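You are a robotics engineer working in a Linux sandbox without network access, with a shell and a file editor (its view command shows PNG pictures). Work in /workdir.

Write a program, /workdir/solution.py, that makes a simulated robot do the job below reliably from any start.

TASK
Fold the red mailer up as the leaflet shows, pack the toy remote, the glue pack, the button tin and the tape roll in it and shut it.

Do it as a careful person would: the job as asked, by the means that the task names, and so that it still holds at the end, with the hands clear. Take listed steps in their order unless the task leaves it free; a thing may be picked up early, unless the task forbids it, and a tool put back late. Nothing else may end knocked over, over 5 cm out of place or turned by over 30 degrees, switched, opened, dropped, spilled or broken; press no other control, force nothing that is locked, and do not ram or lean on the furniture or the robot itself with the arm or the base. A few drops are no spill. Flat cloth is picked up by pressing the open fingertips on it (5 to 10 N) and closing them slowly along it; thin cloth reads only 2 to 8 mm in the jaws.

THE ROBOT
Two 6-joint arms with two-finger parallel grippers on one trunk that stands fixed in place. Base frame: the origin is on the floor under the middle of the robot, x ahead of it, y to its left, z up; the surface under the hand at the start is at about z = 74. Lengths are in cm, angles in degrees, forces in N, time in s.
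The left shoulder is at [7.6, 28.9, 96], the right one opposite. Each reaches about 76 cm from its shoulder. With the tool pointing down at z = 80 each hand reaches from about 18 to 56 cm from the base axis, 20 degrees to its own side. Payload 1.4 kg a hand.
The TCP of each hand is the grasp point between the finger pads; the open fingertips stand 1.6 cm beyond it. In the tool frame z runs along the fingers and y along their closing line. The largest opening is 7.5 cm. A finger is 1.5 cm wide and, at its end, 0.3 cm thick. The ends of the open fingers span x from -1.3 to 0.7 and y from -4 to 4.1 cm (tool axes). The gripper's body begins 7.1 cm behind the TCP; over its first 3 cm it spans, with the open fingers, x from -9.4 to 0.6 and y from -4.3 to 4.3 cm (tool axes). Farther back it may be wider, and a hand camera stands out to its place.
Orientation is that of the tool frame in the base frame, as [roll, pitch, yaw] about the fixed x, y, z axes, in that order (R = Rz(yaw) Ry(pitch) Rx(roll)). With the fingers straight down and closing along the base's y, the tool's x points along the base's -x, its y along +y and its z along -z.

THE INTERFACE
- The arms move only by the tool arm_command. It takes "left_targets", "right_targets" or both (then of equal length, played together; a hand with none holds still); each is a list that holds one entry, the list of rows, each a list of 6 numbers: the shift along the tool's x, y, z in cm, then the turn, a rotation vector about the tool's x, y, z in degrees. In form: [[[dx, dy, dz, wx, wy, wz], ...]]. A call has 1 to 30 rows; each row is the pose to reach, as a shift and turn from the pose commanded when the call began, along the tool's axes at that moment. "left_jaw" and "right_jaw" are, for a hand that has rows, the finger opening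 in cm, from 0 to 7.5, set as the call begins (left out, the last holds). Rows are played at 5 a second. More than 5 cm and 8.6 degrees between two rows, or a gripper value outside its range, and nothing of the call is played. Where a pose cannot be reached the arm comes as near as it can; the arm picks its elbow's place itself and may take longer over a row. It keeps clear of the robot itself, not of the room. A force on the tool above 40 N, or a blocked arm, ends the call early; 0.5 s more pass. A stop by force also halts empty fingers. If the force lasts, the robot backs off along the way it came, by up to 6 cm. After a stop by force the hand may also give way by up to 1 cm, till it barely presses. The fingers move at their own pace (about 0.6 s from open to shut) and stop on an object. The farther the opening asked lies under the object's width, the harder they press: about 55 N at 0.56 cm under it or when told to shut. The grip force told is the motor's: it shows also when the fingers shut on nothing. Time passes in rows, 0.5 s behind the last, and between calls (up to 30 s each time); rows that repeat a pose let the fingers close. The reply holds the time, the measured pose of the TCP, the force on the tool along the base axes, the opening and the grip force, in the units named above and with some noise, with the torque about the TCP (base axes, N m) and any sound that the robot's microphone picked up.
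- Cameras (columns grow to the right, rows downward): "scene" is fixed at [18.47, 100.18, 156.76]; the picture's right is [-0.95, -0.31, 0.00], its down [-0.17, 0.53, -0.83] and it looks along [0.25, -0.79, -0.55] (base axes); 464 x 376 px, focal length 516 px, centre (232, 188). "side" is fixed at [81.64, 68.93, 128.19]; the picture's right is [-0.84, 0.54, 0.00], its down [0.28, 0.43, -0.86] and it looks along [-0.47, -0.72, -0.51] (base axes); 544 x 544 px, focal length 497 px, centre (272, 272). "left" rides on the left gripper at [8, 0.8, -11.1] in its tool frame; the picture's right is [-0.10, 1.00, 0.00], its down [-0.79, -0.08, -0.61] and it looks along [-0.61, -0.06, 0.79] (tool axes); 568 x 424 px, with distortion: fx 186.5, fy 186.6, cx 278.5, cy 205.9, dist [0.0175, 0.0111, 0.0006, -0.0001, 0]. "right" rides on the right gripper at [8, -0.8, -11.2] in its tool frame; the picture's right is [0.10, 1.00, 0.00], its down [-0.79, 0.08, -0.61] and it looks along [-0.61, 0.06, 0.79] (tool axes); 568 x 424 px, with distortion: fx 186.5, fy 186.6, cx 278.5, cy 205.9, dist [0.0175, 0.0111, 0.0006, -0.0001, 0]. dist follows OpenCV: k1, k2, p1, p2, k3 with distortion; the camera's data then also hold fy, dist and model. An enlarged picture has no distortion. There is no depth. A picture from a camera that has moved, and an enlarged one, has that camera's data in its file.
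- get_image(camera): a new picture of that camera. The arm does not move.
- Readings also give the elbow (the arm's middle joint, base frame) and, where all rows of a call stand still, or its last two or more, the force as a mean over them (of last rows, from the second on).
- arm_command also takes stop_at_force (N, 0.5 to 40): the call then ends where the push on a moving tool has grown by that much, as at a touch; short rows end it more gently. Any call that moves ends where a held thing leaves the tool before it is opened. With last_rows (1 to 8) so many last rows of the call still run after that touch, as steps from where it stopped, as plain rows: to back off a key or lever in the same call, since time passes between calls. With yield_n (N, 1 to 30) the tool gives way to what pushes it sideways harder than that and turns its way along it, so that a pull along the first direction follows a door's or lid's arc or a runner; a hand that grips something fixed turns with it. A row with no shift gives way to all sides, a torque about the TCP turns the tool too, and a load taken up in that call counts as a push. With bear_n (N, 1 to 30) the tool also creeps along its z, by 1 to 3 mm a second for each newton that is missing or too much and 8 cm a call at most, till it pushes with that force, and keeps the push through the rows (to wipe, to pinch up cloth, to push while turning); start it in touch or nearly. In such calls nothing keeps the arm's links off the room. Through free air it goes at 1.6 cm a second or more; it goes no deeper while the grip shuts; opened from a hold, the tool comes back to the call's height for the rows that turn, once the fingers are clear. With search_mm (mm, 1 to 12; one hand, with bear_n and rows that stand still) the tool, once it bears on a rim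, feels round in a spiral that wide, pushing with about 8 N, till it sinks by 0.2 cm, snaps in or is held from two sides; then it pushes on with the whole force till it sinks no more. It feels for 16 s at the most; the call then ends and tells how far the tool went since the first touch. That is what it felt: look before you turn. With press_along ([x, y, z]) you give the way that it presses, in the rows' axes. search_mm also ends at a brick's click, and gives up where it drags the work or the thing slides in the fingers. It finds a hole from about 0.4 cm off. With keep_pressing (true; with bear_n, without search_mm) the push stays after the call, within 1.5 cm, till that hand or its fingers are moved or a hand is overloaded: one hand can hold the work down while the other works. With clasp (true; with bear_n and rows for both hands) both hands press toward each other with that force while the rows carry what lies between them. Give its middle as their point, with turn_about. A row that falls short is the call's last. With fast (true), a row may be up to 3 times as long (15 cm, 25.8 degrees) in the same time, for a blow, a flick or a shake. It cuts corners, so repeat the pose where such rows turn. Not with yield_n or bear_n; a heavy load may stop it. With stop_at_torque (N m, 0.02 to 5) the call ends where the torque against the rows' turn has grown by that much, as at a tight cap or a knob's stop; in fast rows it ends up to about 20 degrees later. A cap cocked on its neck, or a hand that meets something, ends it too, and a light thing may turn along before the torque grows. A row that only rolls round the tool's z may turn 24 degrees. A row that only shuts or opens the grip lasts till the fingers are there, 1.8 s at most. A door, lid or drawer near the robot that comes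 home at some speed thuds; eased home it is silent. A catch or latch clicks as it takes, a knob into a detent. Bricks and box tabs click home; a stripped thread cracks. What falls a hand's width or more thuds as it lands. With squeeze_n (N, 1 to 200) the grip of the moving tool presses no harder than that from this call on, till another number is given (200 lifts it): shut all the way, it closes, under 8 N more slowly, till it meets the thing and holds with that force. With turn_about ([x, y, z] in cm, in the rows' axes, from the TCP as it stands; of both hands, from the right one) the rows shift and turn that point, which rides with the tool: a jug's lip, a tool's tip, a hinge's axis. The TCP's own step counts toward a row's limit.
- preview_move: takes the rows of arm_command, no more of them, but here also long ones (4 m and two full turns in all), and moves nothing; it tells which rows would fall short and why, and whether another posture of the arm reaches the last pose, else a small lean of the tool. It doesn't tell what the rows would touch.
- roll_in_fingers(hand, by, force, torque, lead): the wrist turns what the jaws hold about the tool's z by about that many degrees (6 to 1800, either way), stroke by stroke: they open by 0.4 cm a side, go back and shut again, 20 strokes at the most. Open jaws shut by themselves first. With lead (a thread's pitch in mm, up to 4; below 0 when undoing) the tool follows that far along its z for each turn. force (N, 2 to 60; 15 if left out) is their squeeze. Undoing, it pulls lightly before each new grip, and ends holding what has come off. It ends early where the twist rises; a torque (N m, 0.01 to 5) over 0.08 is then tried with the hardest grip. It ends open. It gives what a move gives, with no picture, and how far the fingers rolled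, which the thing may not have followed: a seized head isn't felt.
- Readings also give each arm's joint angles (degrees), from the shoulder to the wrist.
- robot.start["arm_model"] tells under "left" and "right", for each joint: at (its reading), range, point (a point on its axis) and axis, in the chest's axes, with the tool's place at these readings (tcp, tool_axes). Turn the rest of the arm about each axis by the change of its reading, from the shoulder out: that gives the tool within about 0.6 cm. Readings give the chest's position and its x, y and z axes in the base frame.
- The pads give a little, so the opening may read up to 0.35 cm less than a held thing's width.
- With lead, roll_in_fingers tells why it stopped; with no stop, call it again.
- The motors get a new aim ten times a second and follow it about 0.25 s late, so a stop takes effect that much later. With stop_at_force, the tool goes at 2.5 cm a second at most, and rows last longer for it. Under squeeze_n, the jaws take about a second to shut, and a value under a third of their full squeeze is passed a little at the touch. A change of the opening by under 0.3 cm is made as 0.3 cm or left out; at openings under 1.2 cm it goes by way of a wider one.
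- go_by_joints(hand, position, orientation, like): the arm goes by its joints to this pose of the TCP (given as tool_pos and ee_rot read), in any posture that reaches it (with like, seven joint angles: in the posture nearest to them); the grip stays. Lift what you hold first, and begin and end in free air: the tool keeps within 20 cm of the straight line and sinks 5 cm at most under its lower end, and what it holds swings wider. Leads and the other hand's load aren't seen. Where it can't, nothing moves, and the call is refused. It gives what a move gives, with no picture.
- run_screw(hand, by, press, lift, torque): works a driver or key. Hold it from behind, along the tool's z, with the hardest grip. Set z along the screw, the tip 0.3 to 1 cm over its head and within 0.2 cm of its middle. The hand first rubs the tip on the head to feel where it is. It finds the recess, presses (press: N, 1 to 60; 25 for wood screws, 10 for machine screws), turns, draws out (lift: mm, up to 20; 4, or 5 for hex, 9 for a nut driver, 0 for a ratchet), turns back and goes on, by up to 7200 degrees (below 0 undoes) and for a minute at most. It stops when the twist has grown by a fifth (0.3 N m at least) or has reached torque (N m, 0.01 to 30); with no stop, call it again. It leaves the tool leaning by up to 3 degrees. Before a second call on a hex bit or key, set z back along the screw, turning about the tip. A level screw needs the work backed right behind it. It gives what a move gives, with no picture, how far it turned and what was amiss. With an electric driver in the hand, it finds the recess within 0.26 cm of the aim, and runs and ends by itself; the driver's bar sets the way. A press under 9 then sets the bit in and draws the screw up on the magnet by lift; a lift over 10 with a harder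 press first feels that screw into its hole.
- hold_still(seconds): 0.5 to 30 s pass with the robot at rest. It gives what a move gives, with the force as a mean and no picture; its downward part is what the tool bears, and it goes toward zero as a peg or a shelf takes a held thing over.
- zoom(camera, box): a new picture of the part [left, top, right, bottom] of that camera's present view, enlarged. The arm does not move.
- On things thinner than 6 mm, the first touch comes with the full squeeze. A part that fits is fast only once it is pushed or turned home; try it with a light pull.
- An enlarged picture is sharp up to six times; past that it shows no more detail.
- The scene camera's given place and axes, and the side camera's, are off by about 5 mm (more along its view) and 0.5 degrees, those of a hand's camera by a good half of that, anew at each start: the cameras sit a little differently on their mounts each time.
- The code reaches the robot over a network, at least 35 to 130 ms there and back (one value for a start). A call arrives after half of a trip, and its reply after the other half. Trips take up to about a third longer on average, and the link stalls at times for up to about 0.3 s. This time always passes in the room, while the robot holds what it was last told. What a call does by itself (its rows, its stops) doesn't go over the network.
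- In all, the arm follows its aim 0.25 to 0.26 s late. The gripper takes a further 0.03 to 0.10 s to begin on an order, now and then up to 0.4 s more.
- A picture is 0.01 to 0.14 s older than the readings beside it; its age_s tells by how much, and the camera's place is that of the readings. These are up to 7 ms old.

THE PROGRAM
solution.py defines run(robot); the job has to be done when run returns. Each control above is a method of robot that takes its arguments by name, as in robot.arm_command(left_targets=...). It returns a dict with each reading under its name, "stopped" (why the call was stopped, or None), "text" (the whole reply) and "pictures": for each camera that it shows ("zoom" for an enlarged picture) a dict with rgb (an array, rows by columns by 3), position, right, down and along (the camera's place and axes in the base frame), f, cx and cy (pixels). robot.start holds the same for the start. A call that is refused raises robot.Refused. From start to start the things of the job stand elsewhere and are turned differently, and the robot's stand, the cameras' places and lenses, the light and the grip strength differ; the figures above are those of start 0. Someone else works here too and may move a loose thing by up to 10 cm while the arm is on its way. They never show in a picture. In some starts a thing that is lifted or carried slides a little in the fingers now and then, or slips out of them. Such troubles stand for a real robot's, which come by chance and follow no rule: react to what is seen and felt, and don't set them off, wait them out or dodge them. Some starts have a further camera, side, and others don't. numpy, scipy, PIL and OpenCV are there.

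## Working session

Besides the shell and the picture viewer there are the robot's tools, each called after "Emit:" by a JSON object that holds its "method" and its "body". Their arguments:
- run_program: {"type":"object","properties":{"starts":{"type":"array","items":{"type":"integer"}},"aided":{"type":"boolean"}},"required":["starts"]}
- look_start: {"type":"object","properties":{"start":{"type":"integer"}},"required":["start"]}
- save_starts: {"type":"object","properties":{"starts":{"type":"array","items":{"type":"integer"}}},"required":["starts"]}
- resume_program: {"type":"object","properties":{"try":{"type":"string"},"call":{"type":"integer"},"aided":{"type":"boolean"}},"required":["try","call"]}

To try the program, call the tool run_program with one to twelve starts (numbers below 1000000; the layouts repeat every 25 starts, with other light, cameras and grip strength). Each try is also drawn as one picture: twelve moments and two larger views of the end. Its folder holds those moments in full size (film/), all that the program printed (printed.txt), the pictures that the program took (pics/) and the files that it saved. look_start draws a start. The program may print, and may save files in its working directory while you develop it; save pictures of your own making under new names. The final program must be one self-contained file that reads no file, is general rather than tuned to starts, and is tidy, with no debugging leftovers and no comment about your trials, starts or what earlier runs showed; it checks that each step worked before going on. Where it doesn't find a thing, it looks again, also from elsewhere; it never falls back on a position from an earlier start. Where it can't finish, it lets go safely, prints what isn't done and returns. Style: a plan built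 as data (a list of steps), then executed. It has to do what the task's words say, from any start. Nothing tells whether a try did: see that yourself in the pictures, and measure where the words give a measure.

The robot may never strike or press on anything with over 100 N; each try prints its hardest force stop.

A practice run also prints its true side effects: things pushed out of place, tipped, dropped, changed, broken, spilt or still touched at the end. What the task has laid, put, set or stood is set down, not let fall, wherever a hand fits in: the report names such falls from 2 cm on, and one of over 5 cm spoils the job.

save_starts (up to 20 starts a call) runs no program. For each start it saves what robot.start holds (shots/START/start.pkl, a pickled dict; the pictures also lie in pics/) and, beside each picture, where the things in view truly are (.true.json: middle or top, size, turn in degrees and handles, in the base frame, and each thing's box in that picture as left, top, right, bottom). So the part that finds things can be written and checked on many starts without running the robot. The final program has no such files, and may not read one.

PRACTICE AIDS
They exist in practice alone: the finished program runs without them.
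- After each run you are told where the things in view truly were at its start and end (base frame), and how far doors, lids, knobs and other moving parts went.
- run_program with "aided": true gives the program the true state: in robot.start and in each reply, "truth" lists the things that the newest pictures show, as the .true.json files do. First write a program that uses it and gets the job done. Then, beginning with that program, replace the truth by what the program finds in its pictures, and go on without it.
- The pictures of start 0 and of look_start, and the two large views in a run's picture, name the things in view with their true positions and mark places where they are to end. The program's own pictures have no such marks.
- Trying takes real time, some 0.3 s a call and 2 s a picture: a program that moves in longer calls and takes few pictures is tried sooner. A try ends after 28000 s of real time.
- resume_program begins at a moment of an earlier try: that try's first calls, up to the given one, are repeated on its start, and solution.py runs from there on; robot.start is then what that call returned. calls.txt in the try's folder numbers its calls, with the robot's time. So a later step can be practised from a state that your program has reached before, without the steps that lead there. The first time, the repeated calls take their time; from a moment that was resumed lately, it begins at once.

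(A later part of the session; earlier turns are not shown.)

```bash
cd /workdir; ls; ls src dev tools; cat src/a_geo.py src/b_box.py
```

```text
dev
pics
runs
shots
solution.py
src
start0
tools
dev:
base.py
calfit.py
calmodel.py
dbg.py
dry.py
exp.py
lib0.py
mk.sh
model.py
old
ops.py
plan.py
rect.py
top.py

src:
a_geo.py
b_box.py
c_arm.py

tools:
mont.py
import cmath
import math

import cv2
import numpy as np
from scipy.optimize import least_squares
from scipy.spatial.transform import Rotation

TABLE = 74.0
SIDES = ('left', 'right')
X, Y, Z = np.eye(3)


# ---------------------------------------------------------------- geometry

def unit(v):
    v = np.asarray(v, float)
    return v / math.sqrt(v @ v)


def sin(degrees):
    return math.sin(math.radians(degrees))


def cos(degrees):
    return math.cos(math.radians(degrees))


def wrap(degrees, period=360):
    return (degrees + period / 2) % period - period / 2


def rot(axis, degrees):
    return cv2.Rodrigues(unit(axis) * math.radians(degrees))[0]


def rotvec(R):
    return np.degrees(Rotation.from_matrix(R).as_rotvec())


def pose(p, R=None):
    T = np.eye(4)
    T[:3, 3] = p
    if R is not None:
        T[:3, :3] = R
    return T


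def about(point, axis, degrees):
    """The turn about a line."""
    R = rot(axis, degrees)
    return pose(point - R @ point, R)


def nudge(x):
    """The pose of a shift and a rotation vector in degrees."""
    return pose(x[:3], cv2.Rodrigues(np.radians(np.asarray(x[3:6], float)))[0])


def inv(T):
    return pose(-T[:3, :3].T @ T[:3, 3], T[:3, :3].T)


def at(T, p):
    return np.asarray(p, float) @ T[:3, :3].T + T[:3, 3]


def aim(z, x):
    """The orientation with this z axis and its x axis nearest to x."""
    z = unit(z)
    x = unit(np.asarray(x, float) - z * np.dot(z, x))
    return np.column_stack([x, np.cross(z, x), z])


def blend(A, B, s):
    turn = np.radians(rotvec(A[:3, :3].T @ B[:3, :3]))
    return pose(A[:3, 3] + s * (B[:3, 3] - A[:3, 3]), A[:3, :3] @ cv2.Rodrigues(s * turn)[0])


def gap(A, B):
    """Distance and angle between two poses."""
    cosine = (np.trace(A[:3, :3].T @ B[:3, :3]) - 1) / 2
    return np.linalg.norm(A[:3, 3] - B[:3, 3]), math.degrees(math.acos(min(1, max(-1, cosine))))


def squared(columns):
    """The rotation matrix nearest to three rounded axes."""
    u, _, v = np.linalg.svd(np.column_stack(columns))
    return u @ v


def on_table(x, y, yaw):
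    return pose([x, y, TABLE], rot(Z, yaw))


def heading(T):
    return math.degrees(math.atan2(T[1, 0], T[0, 0]))


# ---------------------------------------------------------------- the mailer
# Mailer frame: the origin lies under the middle of the floor, x points to the right side wall, y to the lid.

CARD = 0.3
# name: (parent, a point of the crease, the crease's axis, outline of the right half or of the right-hand flap)
MIDDLE_PANELS = {
    'floor': (None, None, None, [(10.8, -5.4), (10.8, 5.4)]),
    'front': ('floor', (0, -5.4), -X, [(0, -10.1), (0.55, -10.25), (0.92, -10.6), (1.06, -11.15), (10.5, -11.15), (10.5, -5.4)]),
    'back': ('floor', (0, 5.4), X, [(10.5, 5.4), (10.5, 11.2)]),
    'lid': ('back', (0, 11.2), X, [(9.68, 11.2), (9.68, 21.67)]),
    'tuck': ('lid', (0, 21.67), X, [(9.2, 21.67), (9.2, 24.7), (8.95, 25.7), (8.2, 26.48), (7.2, 26.75)]),
}
FLAPS = {
    'front ear': ('front', (10.5, 0), -Y, [(10.5, -5.55), (10.5, -11), (12.9, -10.8), (15.35, -9.4), (15.35, -5.95), (15.05, -5.55)]),
    'back ear': ('back', (10.5, 0), -Y, [(10.5, 11), (10.5, 5.55), (15.05, 5.55), (15.35, 5.95), (15.35, 9.4), (12.9, 10.8)]),
    'outer': ('floor', (10.8, 0), -Y, [(10.8, 5.5), (10.8, -5.5), (16.63, -5.5), (16.63, 5.5)]),
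    'top': ('outer', (16.63, 0), -Y, [(16.63, 5.13), (16.63, -5.13), (17.3, -5.1), (17.3, 5.1)]),
    'inner': ('top', (17.3, 0), -Y, [(17.3, 5.1), (17.3, -5.1), (22.7, -4.8), (22.7, 4.8)]),
    'wing': ('lid', (9.65, 0), -Y, [(9.68, 20.85), (9.68, 11.35), (10.6, 11.5), (11.6, 12.1), (12.6, 13.05), (13.6, 14.35),
                                   (14.5, 15.8), (14.5, 19.2)]),
}


def build_panels():
    """All panels as name: (parent, crease point, crease axis, anticlockwise outline), parents first."""
    panels = {}
    for name, (parent, point, axis, half) in MIDDLE_PANELS.items():
        outline = half + [(-u, v) for u, v in half[::-1] if u]
        panels[name] = (parent, point and np.array([*point, CARD / 2]), axis, np.array(outline, float))
    for side, s in (('left', -1), ('right', 1)):
        for name, (parent, point, axis, outline) in FLAPS.items():
            parent = parent if parent in MIDDLE_PANELS else f'{side} {parent}'
            panels[f'{side} {name}'] = (parent, np.array([s * point[0], 0, CARD / 2]), s * axis, np.array(outline)[::s] * (s, 1))
    return panels


PANELS = build_panels()


def panel_poses(place, angles):
    """For each panel the pose that carries it from the flat blank to where it is folded to."""
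    poses = {}
    for name, (parent, point, axis, _) in PANELS.items():
        angle = angles.get(name, 0)
        poses[name] = place if parent is None else poses[parent] @ about(point, axis, angle) if angle else poses[parent]
    return poses
```

```bash
cd /workdir; cat src/c_arm.py; cat dev/dbg.py; cat dev/ops.py; cat dev/exp.py; cat dev/mk.sh
```

```text
# ---------------------------------------------------------------- the arms

JOINTS = [0, 1, 3, 4, 5, 6]
PLAY = np.array([0.35, 1.25, 0.8, 0.55, 0.7, 0.7])            # degrees that friction holds a joint back by
GIVE = np.degrees(1 / np.array([80, 80, 80, 10, 10, 10.]))     # degrees a joint gives for each N m
FLEX = 0.1 * GIVE                                             # the give that the readings do not show
FREE = np.zeros(6)                                            # a push is a force (N) and a moment (N cm)
TIP = np.array([0, 0, 1.6])                                   # between the fingertips, tool frame


def read_pose(reply, side):
    return pose(reply[side + '_tool_pos'], Rotation.from_euler('xyz', reply[side + '_ee_rot'], degrees=True).as_matrix())


class Linkage:
    """Forward and inverse kinematics of one arm, from the model that the robot gives."""

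    def __init__(self, start, side):
        model, chest = start['arm_model'][side], np.array(start['chest position'])
        self.q0 = np.array(model['at'])[JOINTS]
        self.range = np.array(model['range'])[JOINTS]
        self.point = np.array(model['point'])[JOINTS] + chest
        self.axis = np.array([unit(model['axis'][i]) for i in JOINTS])
        self.tool = pose(np.array(model['tcp']) + chest, squared(model['tool_axes']))
        wrist = self.point[5] + self.axis[5] * (self.axis[5] @ (self.point[4] - self.point[5]))
        self.wrist = at(inv(self.tool), wrist)
        self.roll = self.tool[:3, :3].T @ self.axis[5]
        self.normal = self.axis[1] * np.sign(self.axis[1] @ np.cross(Z, self.point[1] - self.point[0]))
        out = np.cross(self.normal, Z)
        self.azimuth = math.atan2(out[1], out[0])
        plane = [complex((p - self.point[0]) @ out, p[2]) for p in (*self.point[1:4], wrist)]
        self.shoulder, self.links = plane[0], np.diff(plane)
        self.hand = cmath.phase(complex(self.axis[5] @ out, self.axis[5][2]))
        self.swing = math.acos(self.axis[5] @ self.normal)
        self.signs = np.sign([self.axis[0][2], *(self.axis[1:4] @ self.normal), -np.cross(self.axis[4], self.axis[5]) @ self.normal])

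    def forward(self, q):
        """The tool's pose, and a point and the direction of each joint's axis."""
        R, shift, points, axes = np.eye(3), np.zeros(3), [], []
        for axis, point, angle in zip(self.axis, self.point, np.radians(q - self.q0)):
            points.append(R @ point + shift)
            axes.append(R @ axis)
            R = R @ cv2.Rodrigues(axis * angle)[0]
            shift = points[-1] - R @ point
        return pose(shift, R) @ self.tool, np.array(points), np.array(axes)

    def inverse(self, T):
        """Joint angles for a pose, and the margin (degrees) to the nearest limit, below zero if out of reach."""
        wrist, roll = at(T, self.wrist) - self.point[0] * (1, 1, 0), T[:3, :3] @ self.roll
        azimuth = math.atan2(wrist[1], wrist[0])
        c, s = math.cos(azimuth), math.sin(azimuth)
        pitch = self.hand - cmath.phase(complex(roll[0] * c + roll[1] * s, roll[2]))
        upper, fore, last = self.links
        span = complex(wrist[0] * c + wrist[1] * s, wrist[2]) - last * cmath.exp(-1j * pitch) - self.shoulder
        cosine = (abs(span) ** 2 - abs(upper) ** 2 - abs(fore) ** 2) / (2 * abs(upper) * abs(fore))
        elbow = cmath.phase(fore / upper) + math.acos(min(0.985, max(-1, cosine)))
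        lift = cmath.phase((upper + fore * cmath.exp(-1j * elbow)) / span)
        swing = math.acos(min(1, max(-1, roll[1] * c - roll[0] * s))) - self.swing
        turns = np.array([azimuth - self.azimuth, lift, elbow, pitch - lift - elbow, swing])
        R = cv2.Rodrigues(Z * turns[0])[0] @ cv2.Rodrigues(self.normal * pitch)[0]
        R = R @ cv2.Rodrigues(self.axis[4] * self.signs[4] * swing)[0]
        rest = R.T @ T[:3, :3] @ self.tool[:3, :3].T
        spin = math.atan2(np.array([rest[2, 1] - rest[1, 2], rest[0, 2] - rest[2, 0], rest[1, 0] - rest[0, 1]]) @ self.axis[5],
                          np.trace(rest) - 1)
        q = wrap(self.q0 + np.degrees(np.append(turns * self.signs, spin)))
        return q, min(np.min(q - self.range[:, 0]), np.min(self.range[:, 1] - q), 100 * (0.985 - cosine))


def joint_torques(points, axes, where, force):
    """Torque (N m) on each joint from a force at a place."""
    arm = where - points
    return (axes[:, 0] * (arm[:, 1] * force[2] - arm[:, 2] * force[1]) + axes[:, 1] * (arm[:, 2] * force[0] - arm[:, 0] * force[2])
            + axes[:, 2] * (arm[:, 0] * force[1] - arm[:, 1] * force[0])) / 100


def weight_torques(T, points, axes):
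    """Torque on each joint from the arm's own weight."""
    masses = (((points[1] + points[2]) / 2, 1.2, 1), ((points[2] + points[3]) / 2, 0.9, 2), (points[4], 0.8, 3),
              (at(T, [-4.4, 0, -9]), 0.7, 5))
    return sum(joint_torques(points, axes, centre, -9.8 * mass * Z) * (np.arange(6) <= last) for centre, mass, last in masses)


class Arm(Linkage):
    """One arm: its readings, what it was last told, and how its true pose departs from the readings."""

    def __init__(self, start, side):
        super().__init__(start, side)
        self.side, self.sign = side, 1 if side == 'right' else -1
        self.errors = np.zeros(24)                            # joint offsets, joint flex, camera mount, arm mount
        self.read_in(start)
        self.told, self.goal, self.planned = self.read.copy(), self.read.copy(), self.q.copy()
        self.heading, self.push, self.jaw, self.contact = np.zeros(6), FREE, self.width, TIP

    def read_in(self, reply):
        self.q = np.array(reply[self.side + '_joint angles'])[JOINTS]
        self.read = read_pose(reply, self.side)
        self.force, self.moment = np.array(reply[self.side + '_force']), np.array(reply[self.side + '_moment'])
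        self.width = reply[self.side + '_gripper_width']

    def true_pose(self, q, errors, load=0):
        """Where the tool is at these joint readings, under a load given as joint torques."""
        bent = q + errors[:6] + errors[6:12] * weight_torques(*self.forward(q)) + FLEX * load
        middle = pose([42, 0, TABLE])
        return middle @ nudge(errors[18:]) @ inv(middle) @ self.forward(bent)[0]

    def load(self):
        """Torque on each joint from what the tool touches, as far as it exceeds the joint's friction."""
        lag = self.inverse(self.read)[0] - self.inverse(self.told)[0]
        return (lag - np.clip(lag, -PLAY, PLAY)) / GIVE

    def pressing(self):
        """The force with which the fingertips push, reckoned from how far the joints lag."""
        T, points, axes = self.forward(self.q)
        lag = self.inverse(self.told)[0] - self.inverse(self.read)[0] - PLAY * self.heading
        lever = np.cross(axes, at(T, self.contact) - points) / 100 * (GIVE / PLAY)[:, None]
        return np.linalg.lstsq(lever, lag / PLAY, rcond=None)[0]

    def now(self):
        return self.true_pose(self.q, self.errors, self.load()) @ inv(self.forward(self.q)[0]) @ self.read

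    def solve(self, goal, push=FREE):
        """Joint readings at which the tool is truly at goal while it pushes, the torques of that push, and the margin."""
        q, margin = self.inverse(goal)
        for _ in range(2):
            T, points, axes = self.forward(q)
            torques = joint_torques(points, axes, at(T, self.contact), push[:3]) + axes @ push[3:] / 100
            q, margin = self.inverse(T @ inv(self.true_pose(q, self.errors, -torques)) @ goal)
        return q, torques, margin


class Rig:
    """Moves the arms to true poses, making up for friction, sag and the give of the joints."""

    def __init__(self, robot):
        self.robot = robot
        self.arms = {side: Arm(robot.start, side) for side in SIDES}

    def call(self, name, **arguments):
        reply = getattr(self.robot, name)(**arguments)
        if 'left_tool_pos' in reply:
            for arm in self.arms.values():
                arm.read_in(reply)
        return reply

    def wait(self, seconds):
        self.call('hold_still', seconds=seconds)

    def move(self, paths, jaws=None, step=3.0, turn=7.0, hold=1, **options):
        """Plays paths {side: [pose or (pose, push)]} together; tells whether all rows were played."""
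        legs = {}
        for side, path in paths.items():
            arm, path = self.arms[side], path if isinstance(path, list) else [path]
            legs[side] = [(arm.goal, arm.push)] + [p if isinstance(p, tuple) else (p, FREE) for p in path]
        count = max(map(len, legs.values()))
        legs = {side: path + path[-1:] * (count - len(path)) for side, path in legs.items()}
        rows = {side: [] for side in paths}
        for i in range(count - 1):
            sizes = [(*gap(path[i][0], path[i + 1][0]), np.linalg.norm((path[i][1] - path[i + 1][1])[:3])) for path in legs.values()]
            parts = max(1, math.ceil((np.array(sizes) / (step, turn, 5)).max() - 1e-6))
            for side, path in legs.items():
                (A, a), (B, b) = path[i:i + 2]
                rows[side] += [self.row(self.arms[side], blend(A, B, s), a + s * (b - a)) for s in np.arange(1, parts + 1) / parts]
        for side, width in (jaws or {}).items():
            self.arms[side].jaw = options[side + '_jaw'] = float(width)
        return self.play({side: poses + poses[-1:] * hold for side, poses in rows.items()}, options)

    def row(self, arm, goal, push):
        """The pose to tell the arm so that it comes to goal and pushes there."""
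        q, torques, arm.margin = arm.solve(goal, push)
        arm.heading = np.clip(arm.heading + (q - arm.planned) / 0.15, -1, 1)
        arm.goal, arm.push, arm.planned = goal, push, q
        aimed = q + GIVE * torques + PLAY * arm.heading
        return arm.forward(np.clip(aimed, arm.range[:, 0] + 2.5, arm.range[:, 1] - 2.5))[0]

    def play(self, poses, options):
        rows = {side: [self.arms[side].told] for side in poses}
        for targets in zip(*poses.values()):
            sizes = [gap(done[-1], target) for done, target in zip(rows.values(), targets)]
            parts = max(1, math.ceil((np.array(sizes) / (4.8, 8.4)).max()))
            for done, target in zip(rows.values(), targets):
                done += [blend(done[-1], target, s) for s in np.arange(1, parts + 1) / parts]
        for first in range(1, len(next(iter(rows.values()))), 30):
            arguments = dict(options)
            for side, path in rows.items():
                arm = self.arms[side]
                shifts = [inv(arm.told) @ T for T in path[first:first + 30]]
                arguments[side + '_targets'] = [[[*D[:3, 3].tolist(), *rotvec(D[:3, :3]).tolist()] for D in shifts]]
                arm.told = path[first:first + 30][-1]
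            reply = self.call('arm_command', **arguments)
            short = any('out of reach' in key for key in reply)
            if reply['stopped'] or short:
                for side in rows:
                    arm = self.arms[side]
                    arm.told, arm.goal, arm.planned, arm.push = arm.read.copy(), arm.now(), arm.q.copy(), FREE
                return False
        return True


import pickle, os
from PIL import Image
np.set_printoptions(precision=2, suppress=True, linewidth=200)
def campose(c): return pose(c['position'], squared([c['right'], c['down'], c['along']]))
def proj(c, T, P):
    q = at(inv(T), P); return np.stack([c['cx'] + c['f'] * q[..., 0] / q[..., 2], c['cy'] + c['f'] * q[..., 1] / q[..., 2]], -1)
TNAME = {'front wall': 'front', 'back wall': 'back', 'lid': 'lid', 'tuck flap': 'tuck'}
for _s in SIDES:
    for _a, _b in (('front ear', 'front ear'), ('back ear', 'back ear'), ('outer wall', 'outer'), ('wall top', 'top'), ('inner wall', 'inner'), ('lid wing', 'wing')): TNAME[_s + ' ' + _a] = _s + ' ' + _b
SHORT = lambda n: ''.join(w[0] for w in n.split()).upper() if ' ' in n else n
class Dev(Rig):
    def __init__(s, robot, start=None):
        s.robot = robot; st = start or robot.start
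        s.arms = {side: Arm(st, side) for side in SIDES}; s.calls = 0; s.log = []; s.ang = {}; s.states = {}
        s.fixed = {k: {a: b for a, b in c.items() if a != 'rgb'} for k, c in st['pictures'].items() if k in ('scene', 'side')}
    def call(s, name, **kw):
        r = Rig.call(s, name, **kw); s.calls += 1
        if 'left_tool_pos' in r:
            for line in r['text'].split('\n'):
                key = line.split(':')[0]
                if not (key.startswith(('left_', 'right_', 'chest')) or key == 't' or 'joints allow' in key or 'stops so far' in key or not key): print('  !! call', s.calls, line[:170])
            s.log.append({k: dict(told=a.told.copy(), q=a.q, F=a.force, m=a.moment, head=a.heading.copy()) for k, a in s.arms.items()})
        return r
    def row(s, arm, goal, push):
        T = Rig.row(s, arm, goal, push)
        if arm.margin < 0: print('  IK', arm.side, 'margin %.0f' % arm.margin, arm.planned.round(0))
        return T
    def go(s, left=None, right=None, left_jaw=None, right_jaw=None, **kw):
        return s.move({k: v for k, v in (('left', left), ('right', right)) if v is not None}, {k: v for k, v in (('left', left_jaw), ('right', right_jaw)) if v is not None}, **kw)
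    def snap(s, name, p=(0, 0, 4), size=50, cam='side', M=None):
        p = at(s.M, p); c = s.fixed[cam]; T = campose(c); u, v = proj(c, T, p); h = size * c['f'] / at(inv(T), p)[2] / 2
        W, H = 2 * c['cx'], 2 * c['cy']
        r = s.call('zoom', camera=cam, box=[int(max(0, u - h)), int(max(0, v - h * H / W)), int(min(W, u + h)), int(min(H, v + h * H / W))])
        Image.fromarray(r['pictures']['zoom']['rgb']).save('s%03d_%s.png' % (s.calls, name)); s.tell(r, name); return r
    def tell(s, r, name=''):
        if 'DRY' in globals(): s.ang = {k: 45 for k in PANELS}
        t = r.get('truth') or []; m = [x for x in t if x['name'] == 'red mailer']; s.things = {x['name']: x for x in t}
        seen = {TNAME[x['name'][11:]]: x['now'] for x in t if 'now' in x}; s.ang.update(seen)
        if m: s.seenM = on_table(*m[0]['centre'][:2], m[0]['yaw'])
        print('  [%d %s]' % (s.calls, name), ' '.join('%s=%.0f' % (SHORT(k), seen[k]) for k in PANELS if abs(seen.get(k, 0)) >= 0.5), *[(*x['centre'], x['yaw'], x['tilt']) for x in m])
    def sync(s): s.M = s.seenM
    def where(s, *sides, tip=TIP):
        for k in sides:
            a = s.arms[k]; M = s.M
            print('   %s tip' % k[0], at(inv(M) @ a.now(), tip), 'goal', at(inv(M) @ a.goal, tip), 'P', (M[:3, :3].T @ a.pressing()).round(1), 'w', a.width, 'lag', (a.inverse(a.told)[0] - a.q).round(1), 'F', (M[:3, :3].T @ a.force).round(1))
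    def T(s, p, z, x, tip=TIP, push=None):
        R = aim(z, x); T = s.M @ pose(np.array(p, float) - R @ np.array(tip), R)
        return T if push is None else (T, s.M[:3, :3] @ np.array(push, float))
    def mark(s, name):
        s.wait(0.5); robot = s.robot; s.robot = None; pickle.dump({**s.__dict__, "arms": {k: a.__dict__ for k, a in s.arms.items()}}, open("state_%s.pkl" % name, "wb")); s.robot = robot; print('== mark', name, 'call', s.calls)
def begin(robot):
    G = Dev(robot); G.tell(robot.start); G.sync()
    for k, a in G.arms.items():
        a.errors = pickle.load(open('/workdir/runs/006_start9/x_%s.pkl' % k, 'rb')); a.goal = a.now()
    return G
def resume(robot, path):
    G = Dev.__new__(Dev); G.__dict__.update(pickle.load(open(path, 'rb'))); G.robot = robot
    for k, d in list(G.arms.items()): G.arms[k] = Arm.__new__(Arm); G.arms[k].__dict__.update({'contact': TIP, **d})
    for a in G.arms.values(): a.push = np.r_[a.push, 0, 0, 0][:6]
    return G
def hand(M, side, point, spin=0, tilt=0, pitch=0, tip=TIP, push=None, moment=(0, 0, 0)):
    """Written for the right hand, mirrored for the left."""
    m = np.array([1 if side == 'right' else -1, 1, 1])
    Q = rot(X, pitch) @ rot(Y, tilt) @ rot(Z, spin)
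    R = aim(Q @ -Z * m, Q @ -Y * m)
    T = M @ pose(np.array(point, float) * m - R @ (np.array(tip, float) * (1, m[0], 1)), R)
    return T if push is None else (T, np.r_[M[:3, :3] @ (np.array(push, float) * m), M[:3, :3] @ (np.array(moment, float) * m * m[0])])
OTHER = dict(left='right', right='left')
def H(G, *a, **k): return hand(G.M, *a, **k)
def park(G, side, z=14): return H(G, side, (24, -2, z), 0, 15, 10)
def drag(G, x, y, yaw):
    for k in SIDES: G.arms[k].contact = TIP
    for i in range(3):
        A, B = G.M, on_table(x, y, yaw); print('   drag', gap(A, B))
        if gap(A, B)[0] < 1.2 and gap(A, B)[1] < 3: break
        P = lambda M, k, z, f=0: hand(M, k, (8.5, 0, z), 0, 12, 8, push=(0, 0, -f))
        G.move({k: P(A, k, 4) for k in SIDES}, {k: 0 for k in SIDES}); G.move({k: [P(A, k, 0.3), P(A, k, 0.3, 7)] for k in SIDES}, step=1)
        d = lambda k: 0.3 * 7 * unit(at(B, (8.5 * G.arms[k].sign, 0, 0)) - at(A, (8.5 * G.arms[k].sign, 0, 0)))
        Q = lambda M, k: (P(M, k, 0.3)[0], np.r_[d(k) - 7 * Z, 0, 0, 0])
        G.move({k: [Q(A, k), Q(B, k), P(B, k, 0.3, 7), P(B, k, 0.3), P(B, k, 4)] for k in SIDES}, step=1); G.snap('drag'); G.sync()
def front_wall(G, side='right'):
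    a = G.arms[side]
    def see(n): G.snap(n, (4, -6, 3), size=30); G.where(side, tip=a.contact)
    def F(z, p, f=0, w=7.5, share=1):
        a.contact = np.array((0, -a.sign * w / 2, 1.6))
        return H(G, side, (7, -4.1 - (7.5 - w) / 4, z), 90, 0, p, (0, -w / 2, 1.6), (0, 0, -f), ((1 - share) * f * w, 0, 0))
    for i in range(5):
        G.move({side: [F(3, 3)]}, {side: 7.5}); G.move({side: [F(0.3, 3), F(0.3, 3.5, 22, share=0.8)]}, step=1)
        G.move({side: [F(0.3, 3.5, 22, share=0.8)]}, {side: 4.8}, squeeze_n=14, hold=4); w = a.width; print('   squeezed', w)
        G.move({side: [F(0.3, 1, 22, w), F(0.3, -29, 22, w)]}, turn=8, hold=3); see('up')
        G.move({side: [F(0.3, 0, 15, w), F(0.3, 0, 0, w)]}); G.move({side: [F(0.5, 0), F(3, 0)]}, {side: 7.5}); see('free'); G.sync()
        if G.ang['front'] > 27: break
    a.contact = TIP; tip = np.array((0.6, 0, 1.6))
    def W(w, r=2.0, f=0, m=0, t=38, back=0): return H(G, side, (3, -5.4 - r * cos(w) - back * sin(w), 0.15 + r * sin(w) - back * cos(w)), 90, t, 90 - w, tip, (0, 0, -f), (-m, 0, 0))
    G.move({side: [H(G, side, (3, -9, 7), 90, 20, 20), W(54, 7.5, back=1.2)]}, {side: 3.4}); G.move({side: [W(54, 3.0, back=0.8)]}, step=1); see('around')
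    G.move({side: [W(54, 2.8, back=0.4), W(54, 2.8, 6, 25)]}, {side: 0}, squeeze_n=200, hold=4); see('grasp')
    top = max(w for w in range(120, 151) if a.solve(W(w, 2.8)[0])[2] > 4); print('top', top)
    for ww in ((70, 90), (110, 125), (top,)):
        G.move({side: [W(w, 2.8, 12, 0.55 * w + 5) for w in ww]}); see('w%d' % ww[-1])
    G.wait(12); see('held')
    G.move({side: [W(w, 2.8, 6, max(0, 1.3 * (w - 84))) for w in (125, 105, 84)]}); G.move({side: [W(84, 2.8), W(84, 8)]}, {side: 3}); see('free'); G.sync()
def run(robot):
    G = resume(robot, '/workdir/runs/025_start9/state_drag.pkl')
    front_wall(G); G.mark('front')
#!/bin/bash
cd /workdir; cat src/[a-x]_*.py dev/dbg.py dev/ops.py dev/${1:-exp.py} > solution.py; python3 -c "import ast;ast.parse(open('/workdir/solution.py').read())"
```

Emit:
{"method": "resume_program", "body": {"try": "025_start9", "call": 14, "aided": true}}

```text
start 9: the program ran to its end; ended at 139 s after 57 calls; force stops 0; side effects: none; picture: runs/026_start9/film.png
truly, at the start (base frame, cm): red mailer middle [42.2, 4.6, 74.1], turned -92.0 degrees; toy remote middle [46.3, 36.3, 75.7], turned -5.0 degrees; red mailer inside top [42.6, 4.6, 74.3], turned -92.0 degrees; glue pack middle [49.2, -38.2, 75.8], turned -130.0 degrees; button tin middle [39.8, -32.4, 75.8], turned -122.0 degrees; tape roll middle [33.4, 37.8, 75.7], turned 83.0 degrees; red mailer right front ear middle [33.6, -8.0, 74.1], turned to -0.0 degrees (shut 90.0, open 0.0); red mailer right wall top middle [41.7, -12.4, 74.1], turned to 0.0 degrees (shut 90.0, open 0.0); red mailer right outer wall middle [41.8, -9.2, 74.1], turned to -0.0 degrees (shut 90.0, open 0.0); red mailer right inner wall middle [41.5, -15.6, 74.1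], turned to 0.0 degrees (shut 90.0, open 0.0); red mailer left front ear middle [34.5, 17.7, 74.1], turned to -0.0 degrees (shut 90.0, open 0.0); red mailer front wall middle [34.0, 4.9, 74.1], turned to -0.0 degrees (shut 90.0, open 0.0); red mailer right back ear middle [50.0, -8.6, 74.1], turned to 0.0 degrees (shut 90.0, open 0.0); red mailer left outer wall middle [42.7, 18.3, 74.1], turned to -0.0 degrees (shut 90.0, open 0.0); red mailer left wall top middle [42.8, 21.6, 74.1], turned to 0.0 degrees (shut 90.0, open 0.0); red mailer left inner wall middle [42.9, 24.7, 74.1], turned to 0.0 degrees (shut 90.0, open 0.0)
truly, at the end (base frame, cm): red mailer middle [39.5, 1.5, 74.2], turned -99.0 degrees; toy remote middle [46.3, 36.3, 75.7], turned -5.0 degrees; red mailer inside top [39.9, 1.5, 74.3], turned -99.0 degrees; glue pack middle [49.2, -38.2, 75.8], turned -130.0 degrees; button tin middle [39.8, -32.4, 75.8], turned -122.0 degrees; tape roll middle [33.4, 37.8, 75.7], turned 83.0 degrees; red mailer front wall middle [31.3, 2.8, 74.6], turned to 9.4 degrees (shut 90.0, open 0.0); red mailer right front ear middle [29.4, -9.9, 74.6], turned to 0.1 degrees (shut 90.0, open 0.0); red mailer right outer wall middle [37.3, -12.1, 74.2], turned to 0.7 degrees (shut 90.0, open 0.0); red mailer left inner wall middle [42.6, 21.4, 74.2], turned to -0.0 degrees (shut 90.0, open 0.0); goods board middle [42.3, 36.8, 74.4], turned -97.0 degrees; red mailer left wall top middle [42.1, 18.3, 74.2], turned to -0.0 degrees (shut 90.0, open 0.0); red mailer right wall top middle [36.8, -15.3, 74.2], turned to -0.0 degrees (shut 90.0, open 0.0); red mailer left front ear middle [33.4, 15.5, 74.6], turned to 0.0 degrees (shut 90.0, open 0.0); red mailer back wall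 middle [47.7, 0.2, 74.2], turned to -0.4 degrees (shut 90.0, open 0.0); red mailer left outer wall middle [41.6, 15.1, 74.2], turned to 0.1 degrees (shut 90.0, open 0.0)
truly, parts that move: red mailer right front ear turns from 90 (shut) to 0 (open) degrees: -0 at the start, -0 to 0.1 on the way, 0.1 at the end; red mailer right wall top turns from 90 (shut) to 0 (open) degrees: 0 at the start, 0 to 0 on the way, -0 at the end; red mailer right outer wall turns from 90 (shut) to 0 (open) degrees: -0 at the start, -0 to 0.9 on the way, 0.7 at the end; red mailer right inner wall turns from 90 (shut) to 0 (open) degrees: 0 at the start, 0 to 0 on the way, -0 at the end; red mailer left front ear turns from 90 (shut) to 0 (open) degrees: -0 at the start, -0 to -0 on the way, 0 at the end; red mailer front wall turns from 90 (shut) to 0 (open) degrees: -0 at the start, -0 to 48 on the way, 9.4 at the end; red mailer right back ear turns from 90 (shut) to 0 (open) degrees: 0 at the start, 0 to 0 on the way, 0 at the end; red mailer left outer wall turns from 90 (shut) to 0 (open) degrees: -0 at the start, -0 to 0.1 on the way, 0.1 at the end
.9   1.7 -12.    0.7  -3.5] F [ 2.6 -3.6 22.7]
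  [38 free] front=4 (35.1, 1.7, 74.2, -100.0, 0)
   r tip [ 6.89 -3.64  3.06] goal [ 7.  -4.1  3. ] P [-0.1 -0.8 -0. ] w 7.49 lag [ 0.3 -1.3 -0.6  1.  -0.1  0.6] F [ 1.   0.6 -2.2]
   squeezed 6.88
  [43 up] front=38 (35.6, 1.7, 74.2, -99.0, 0)
   r tip [ 7.43 -4.43  0.15] goal [ 7.   -4.25  0.3 ] P [ -0.2   0.1 -21.7] w 5.54 lag [ -0.5   6.    1.1 -12.2   1.8  -3.4] F [-0.6 -0.2 24. ]
  [46 free] front=13 (35.8, 1.7, 74.2, -99.0, 0)
   r tip [ 6.67 -3.91  3.2 ] goal [ 7.  -4.1  3. ] P [ 0.2 -0.  -0.6] w 7.49 lag [ 0.3 -1.  -0.5  0.8  0.6  0.2] F [-1.5  0.3 -2.6]
   squeezed 6.88
  [51 up] front=48 (36.4, 1.8, 74.2, -98.0, 0)
   r tip [ 7.56 -4.27  0.08] goal [ 7.   -4.25  0.3 ] P [ -0.3  -0.2 -22.2] w 5.29 lag [ -0.3   5.9   1.4 -12.4   1.3  -3.3] F [-0.3 -0.6 21. ]
  [54 free] front=22 (36.4, 1.8, 74.2, -98.0, 0)
   r tip [ 6.78 -3.78  3.23] goal [ 7.  -4.1  3. ] P [ 0.  -0.4  0.7] w 7.45 lag [ 0.5 -0.9 -0.8  1.   0.7  0.7] F [-0.2  0.7 -2. ]
  !! call 55 right hand out of reach, approached as far as the arm can: row 8 (row 8: the arm would meet the robot's body; short by 1.1 cm and 5.0 degrees)
  [57 around] front=14 (38.4, 1.9, 74.2, -102.0, 0)
   r tip [ 2.65 -8.08  2.74] goal [ 2.53 -8.03  2.41] P [-4.   3.5 -5.5] w 3.56 lag [-0.6  2.   0.3 -0.6 -0.8 -0.1] F [-1.1 -2.   3.4]
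  [59 grasp] front=14 (38.3, 1.9, 74.3, -102.0, 1)
   r tip [ 3.74 -8.53  1.35] goal [ 2.53 -7.26  2.71] P [ -4.3   4.1 -10.1] w 0.0 lag [-0.8  0.6 -0.1  2.8 -1.7  1. ] F [ 0.6 -0.7 -2.6]
top 150
  [61 w90] front=13 (37.9, 1.3, 75.4, -100.0, 13)
   r tip [ 6.47 -8.48  0.47] goal [ 2.53 -5.4   3.32] P [ 1.9 -0.9  0.5] w 0.0 lag [-0.7  3.  -0.5  3.3 -0.9  0.3] F [ 0.5 -3.4  3. ]
  [63 w125] front=12 (40.1, 1.7, 75.4, -101.0, 13)
   r tip [ 5.54 -6.15  0.58] goal [ 2.53 -3.58  2.75] P [ 0.2  1.6 -1.5] w 0.0 lag [-0.8  3.6 -1.8 -1.3  1.1 -1.8] F [ 0.6 -5.9  4.8]
  [65 w150] front=1 RO=1 (40.3, 1.7, 74.3, -101.0, 1)
   r tip [ 3.93 -4.05  0.65] goal [ 2.53 -2.66  1.73] P [ 0.5  0.7 -5. ] w 0.0 lag [-0.6  4.6 -2.2 -3.3  2.9 -3. ] F [ 1.6 -6.8  8.8]
  [67 held] front=1 RO=1 (40.3, 1.7, 74.2, -101.0, 1)
   r tip [ 3.93 -4.04  0.64] goal [ 2.53 -2.66  1.73] P [-0.1  0.9 -5.7] w 0.0 lag [-0.6  4.1 -1.3 -4.4  3.  -2. ] F [ 2.  -6.4  8.2]
  [70 free] front=9 RO=1 (39.5, 1.5, 74.2, -99.0, 0)
   r tip [ 2.17 -5.95  9.71] goal [ 2.53 -6.27  8.47] P [-0.7 -0.3 -1.4] w 2.99 lag [ 0.   0.8 -1.   1.1 -0.2  0.8] F [ 0.8  1.3 -2.1]
== mark front call 71
```

```bash
cd /workdir; cat runs/026_start9/printed.txt | cut -c1-200; ls runs/026_start9
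```

```text
   squeezed 6.8
  [19 up] front=5 (38.7, 2.5, 74.1, -91.0, 0)
   r tip [ 7.47 -4.17  0.1 ] goal [ 7.   -4.27  0.3 ] P [ -0.2  -0.5 -23.1] w 4.93 lag [ -0.    6.1   2.  -13.3  -0.2  -3.3] F [ 3.3 -3.6 22.2]
  [22 free] front=4 (37.7, 2.3, 74.2, -93.0, 0)
   r tip [ 7.15 -3.78  3.2 ] goal [ 7.  -4.1  3. ] P [-0.3 -0.6 -0. ] w 7.49 lag [ 0.4 -1.  -1.   0.9 -0.1  0.5] F [ 0.3  0.1 -3.2]
   squeezed 6.59
  [27 up] front=5 (37.4, 2.3, 74.1, -93.0, 0)
   r tip [ 7.58 -4.3   0.1 ] goal [ 7.   -4.33  0.3 ] P [ -0.2  -0.6 -23.3] w 4.9 lag [ -0.2   5.9   2.  -13.4   0.1  -3.7] F [ 2.7 -3.5 23. ]
  [30 free] front=4 (36.5, 2.0, 74.2, -96.0, 0)
   r tip [ 6.96 -3.68  3.31] goal [ 7.  -4.1  3. ] P [-0.3 -0.3 -0.8] w 7.49 lag [ 0.5 -1.  -0.5  0.4  0.2  0.6] F [-0.1  1.9 -2.4]
   squeezed 7.02
  [35 up] front=8 (36.4, 2.0, 74.1, -96.0, 0)
   r tip [ 7.35 -3.76 -0.  ] goal [ 7.   -4.22  0.3 ] P [ -0.2  -0.8 -22.9] w 4.97 lag [  0.    5.9   1.7 -12.    0.7  -3.5] F [ 2.6 -3.6 22.7]
  [38 free] front=4 (35.1, 1.7, 74.2, -100.0, 0)
   r tip [ 6.89 -3.64  3.06] goal [ 7.  -4.1  3. ] P [-0.1 -0.8 -0. ] w 7.49 lag [ 0.3 -1.3 -0.6  1.  -0.1  0.6] F [ 1.   0.6 -2.2]
   squeezed 6.88
  [43 up] front=38 (35.6, 1.7, 74.2, -99.0, 0)
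   r tip [ 7.43 -4.43  0.15] goal [ 7.   -4.25  0.3 ] P [ -0.2   0.1 -21.7] w 5.54 lag [ -0.5   6.    1.1 -12.2   1.8  -3.4] F [-0.6 -0.2 24. ]
  [46 free] front=13 (35.8, 1.7, 74.2, -99.0, 0)
   r tip [ 6.67 -3.91  3.2 ] goal [ 7.  -4.1  3. ] P [ 0.2 -0.  -0.6] w 7.49 lag [ 0.3 -1.  -0.5  0.8  0.6  0.2] F [-1.5  0.3 -2.6]
   squeezed 6.88
  [51 up] front=48 (36.4, 1.8, 74.2, -98.0, 0)
   r tip [ 7.56 -4.27  0.08] goal [ 7.   -4.25  0.3 ] P [ -0.3  -0.2 -22.2] w 5.29 lag [ -0.3   5.9   1.4 -12.4   1.3  -3.3] F [-0.3 -0.6 21. ]
  [54 free] front=22 (36.4, 1.8, 74.2, -98.0, 0)
   r tip [ 6.78 -3.78  3.23] goal [ 7.  -4.1  3. ] P [ 0.  -0.4  0.7] w 7.45 lag [ 0.5 -0.9 -0.8  1.   0.7  0.7] F [-0.2  0.7 -2. ]
  !! call 55 right hand out of reach, approached as far as the arm can: row 8 (row 8: the arm would meet the robot's body; short by 1.1 cm and 5.0 degrees)
  [57 around] front=14 (38.4, 1.9, 74.2, -102.0, 0)
   r tip [ 2.65 -8.08  2.74] goal [ 2.53 -8.03  2.41] P [-4.   3.5 -5.5] w 3.56 lag [-0.6  2.   0.3 -0.6 -0.8 -0.1] F [-1.1 -2.   3.4]
  [59 grasp] front=14 (38.3, 1.9, 74.3, -102.0, 1)
   r tip [ 3.74 -8.53  1.35] goal [ 2.53 -7.26  2.71] P [ -4.3   4.1 -10.1] w 0.0 lag [-0.8  0.6 -0.1  2.8 -1.7  1. ] F [ 0.6 -0.7 -2.6]
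top 150
  [61 w90] front=13 (37.9, 1.3, 75.4, -100.0, 13)
   r tip [ 6.47 -8.48  0.47] goal [ 2.53 -5.4   3.32] P [ 1.9 -0.9  0.5] w 0.0 lag [-0.7  3.  -0.5  3.3 -0.9  0.3] F [ 0.5 -3.4  3. ]
  [63 w125] front=12 (40.1, 1.7, 75.4, -101.0, 13)
   r tip [ 5.54 -6.15  0.58] goal [ 2.53 -3.58  2.75] P [ 0.2  1.6 -1.5] w 0.0 lag [-0.8  3.6 -1.8 -1.3  1.1 -1.8] F [ 0.6 -5.9  4.8]
  [65 w150] front=1 RO=1 (40.3, 1.7, 74.3, -101.0, 1)
   r tip [ 3.93 -4.05  0.65] goal [ 2.53 -2.66  1.73] P [ 0.5  0.7 -5. ] w 0.0 lag [-0.6  4.6 -2.2 -3.3  2.9 -3. ] F [ 1.6 -6.8  8.8]
  [67 held] front=1 RO=1 (40.3, 1.7, 74.2, -101.0, 1)
   r tip [ 3.93 -4.04  0.64] goal [ 2.53 -2.66  1.73] P [-0.1  0.9 -5.7] w 0.0 lag [-0.6  4.1 -1.3 -4.4  3.  -2. ] F [ 2.  -6.4  8.2]
  [70 free] front=9 RO=1 (39.5, 1.5, 74.2, -99.0, 0)
   r tip [ 2.17 -5.95  9.71] goal [ 2.53 -6.27  8.47] P [-0.7 -0.3 -1.4] w 2.99 lag [ 0.   0.8 -1.   1.1 -0.2  0.8] F [ 0.8  1.3 -2.1]
== mark front call 71
calls.txt
film
film.png
pics
printed.txt
s019_up.png
s022_free.png
s027_up.png
s030_free.png
s035_up.png
s038_free.png
s043_up.png
s046_free.png
s051_up.png
s054_free.png
s057_around.png
s059_grasp.png
s061_w90.png
s063_w125.png
s065_w150.png
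s067_held.png
s070_free.png
solution.py
state_front.pkl
```

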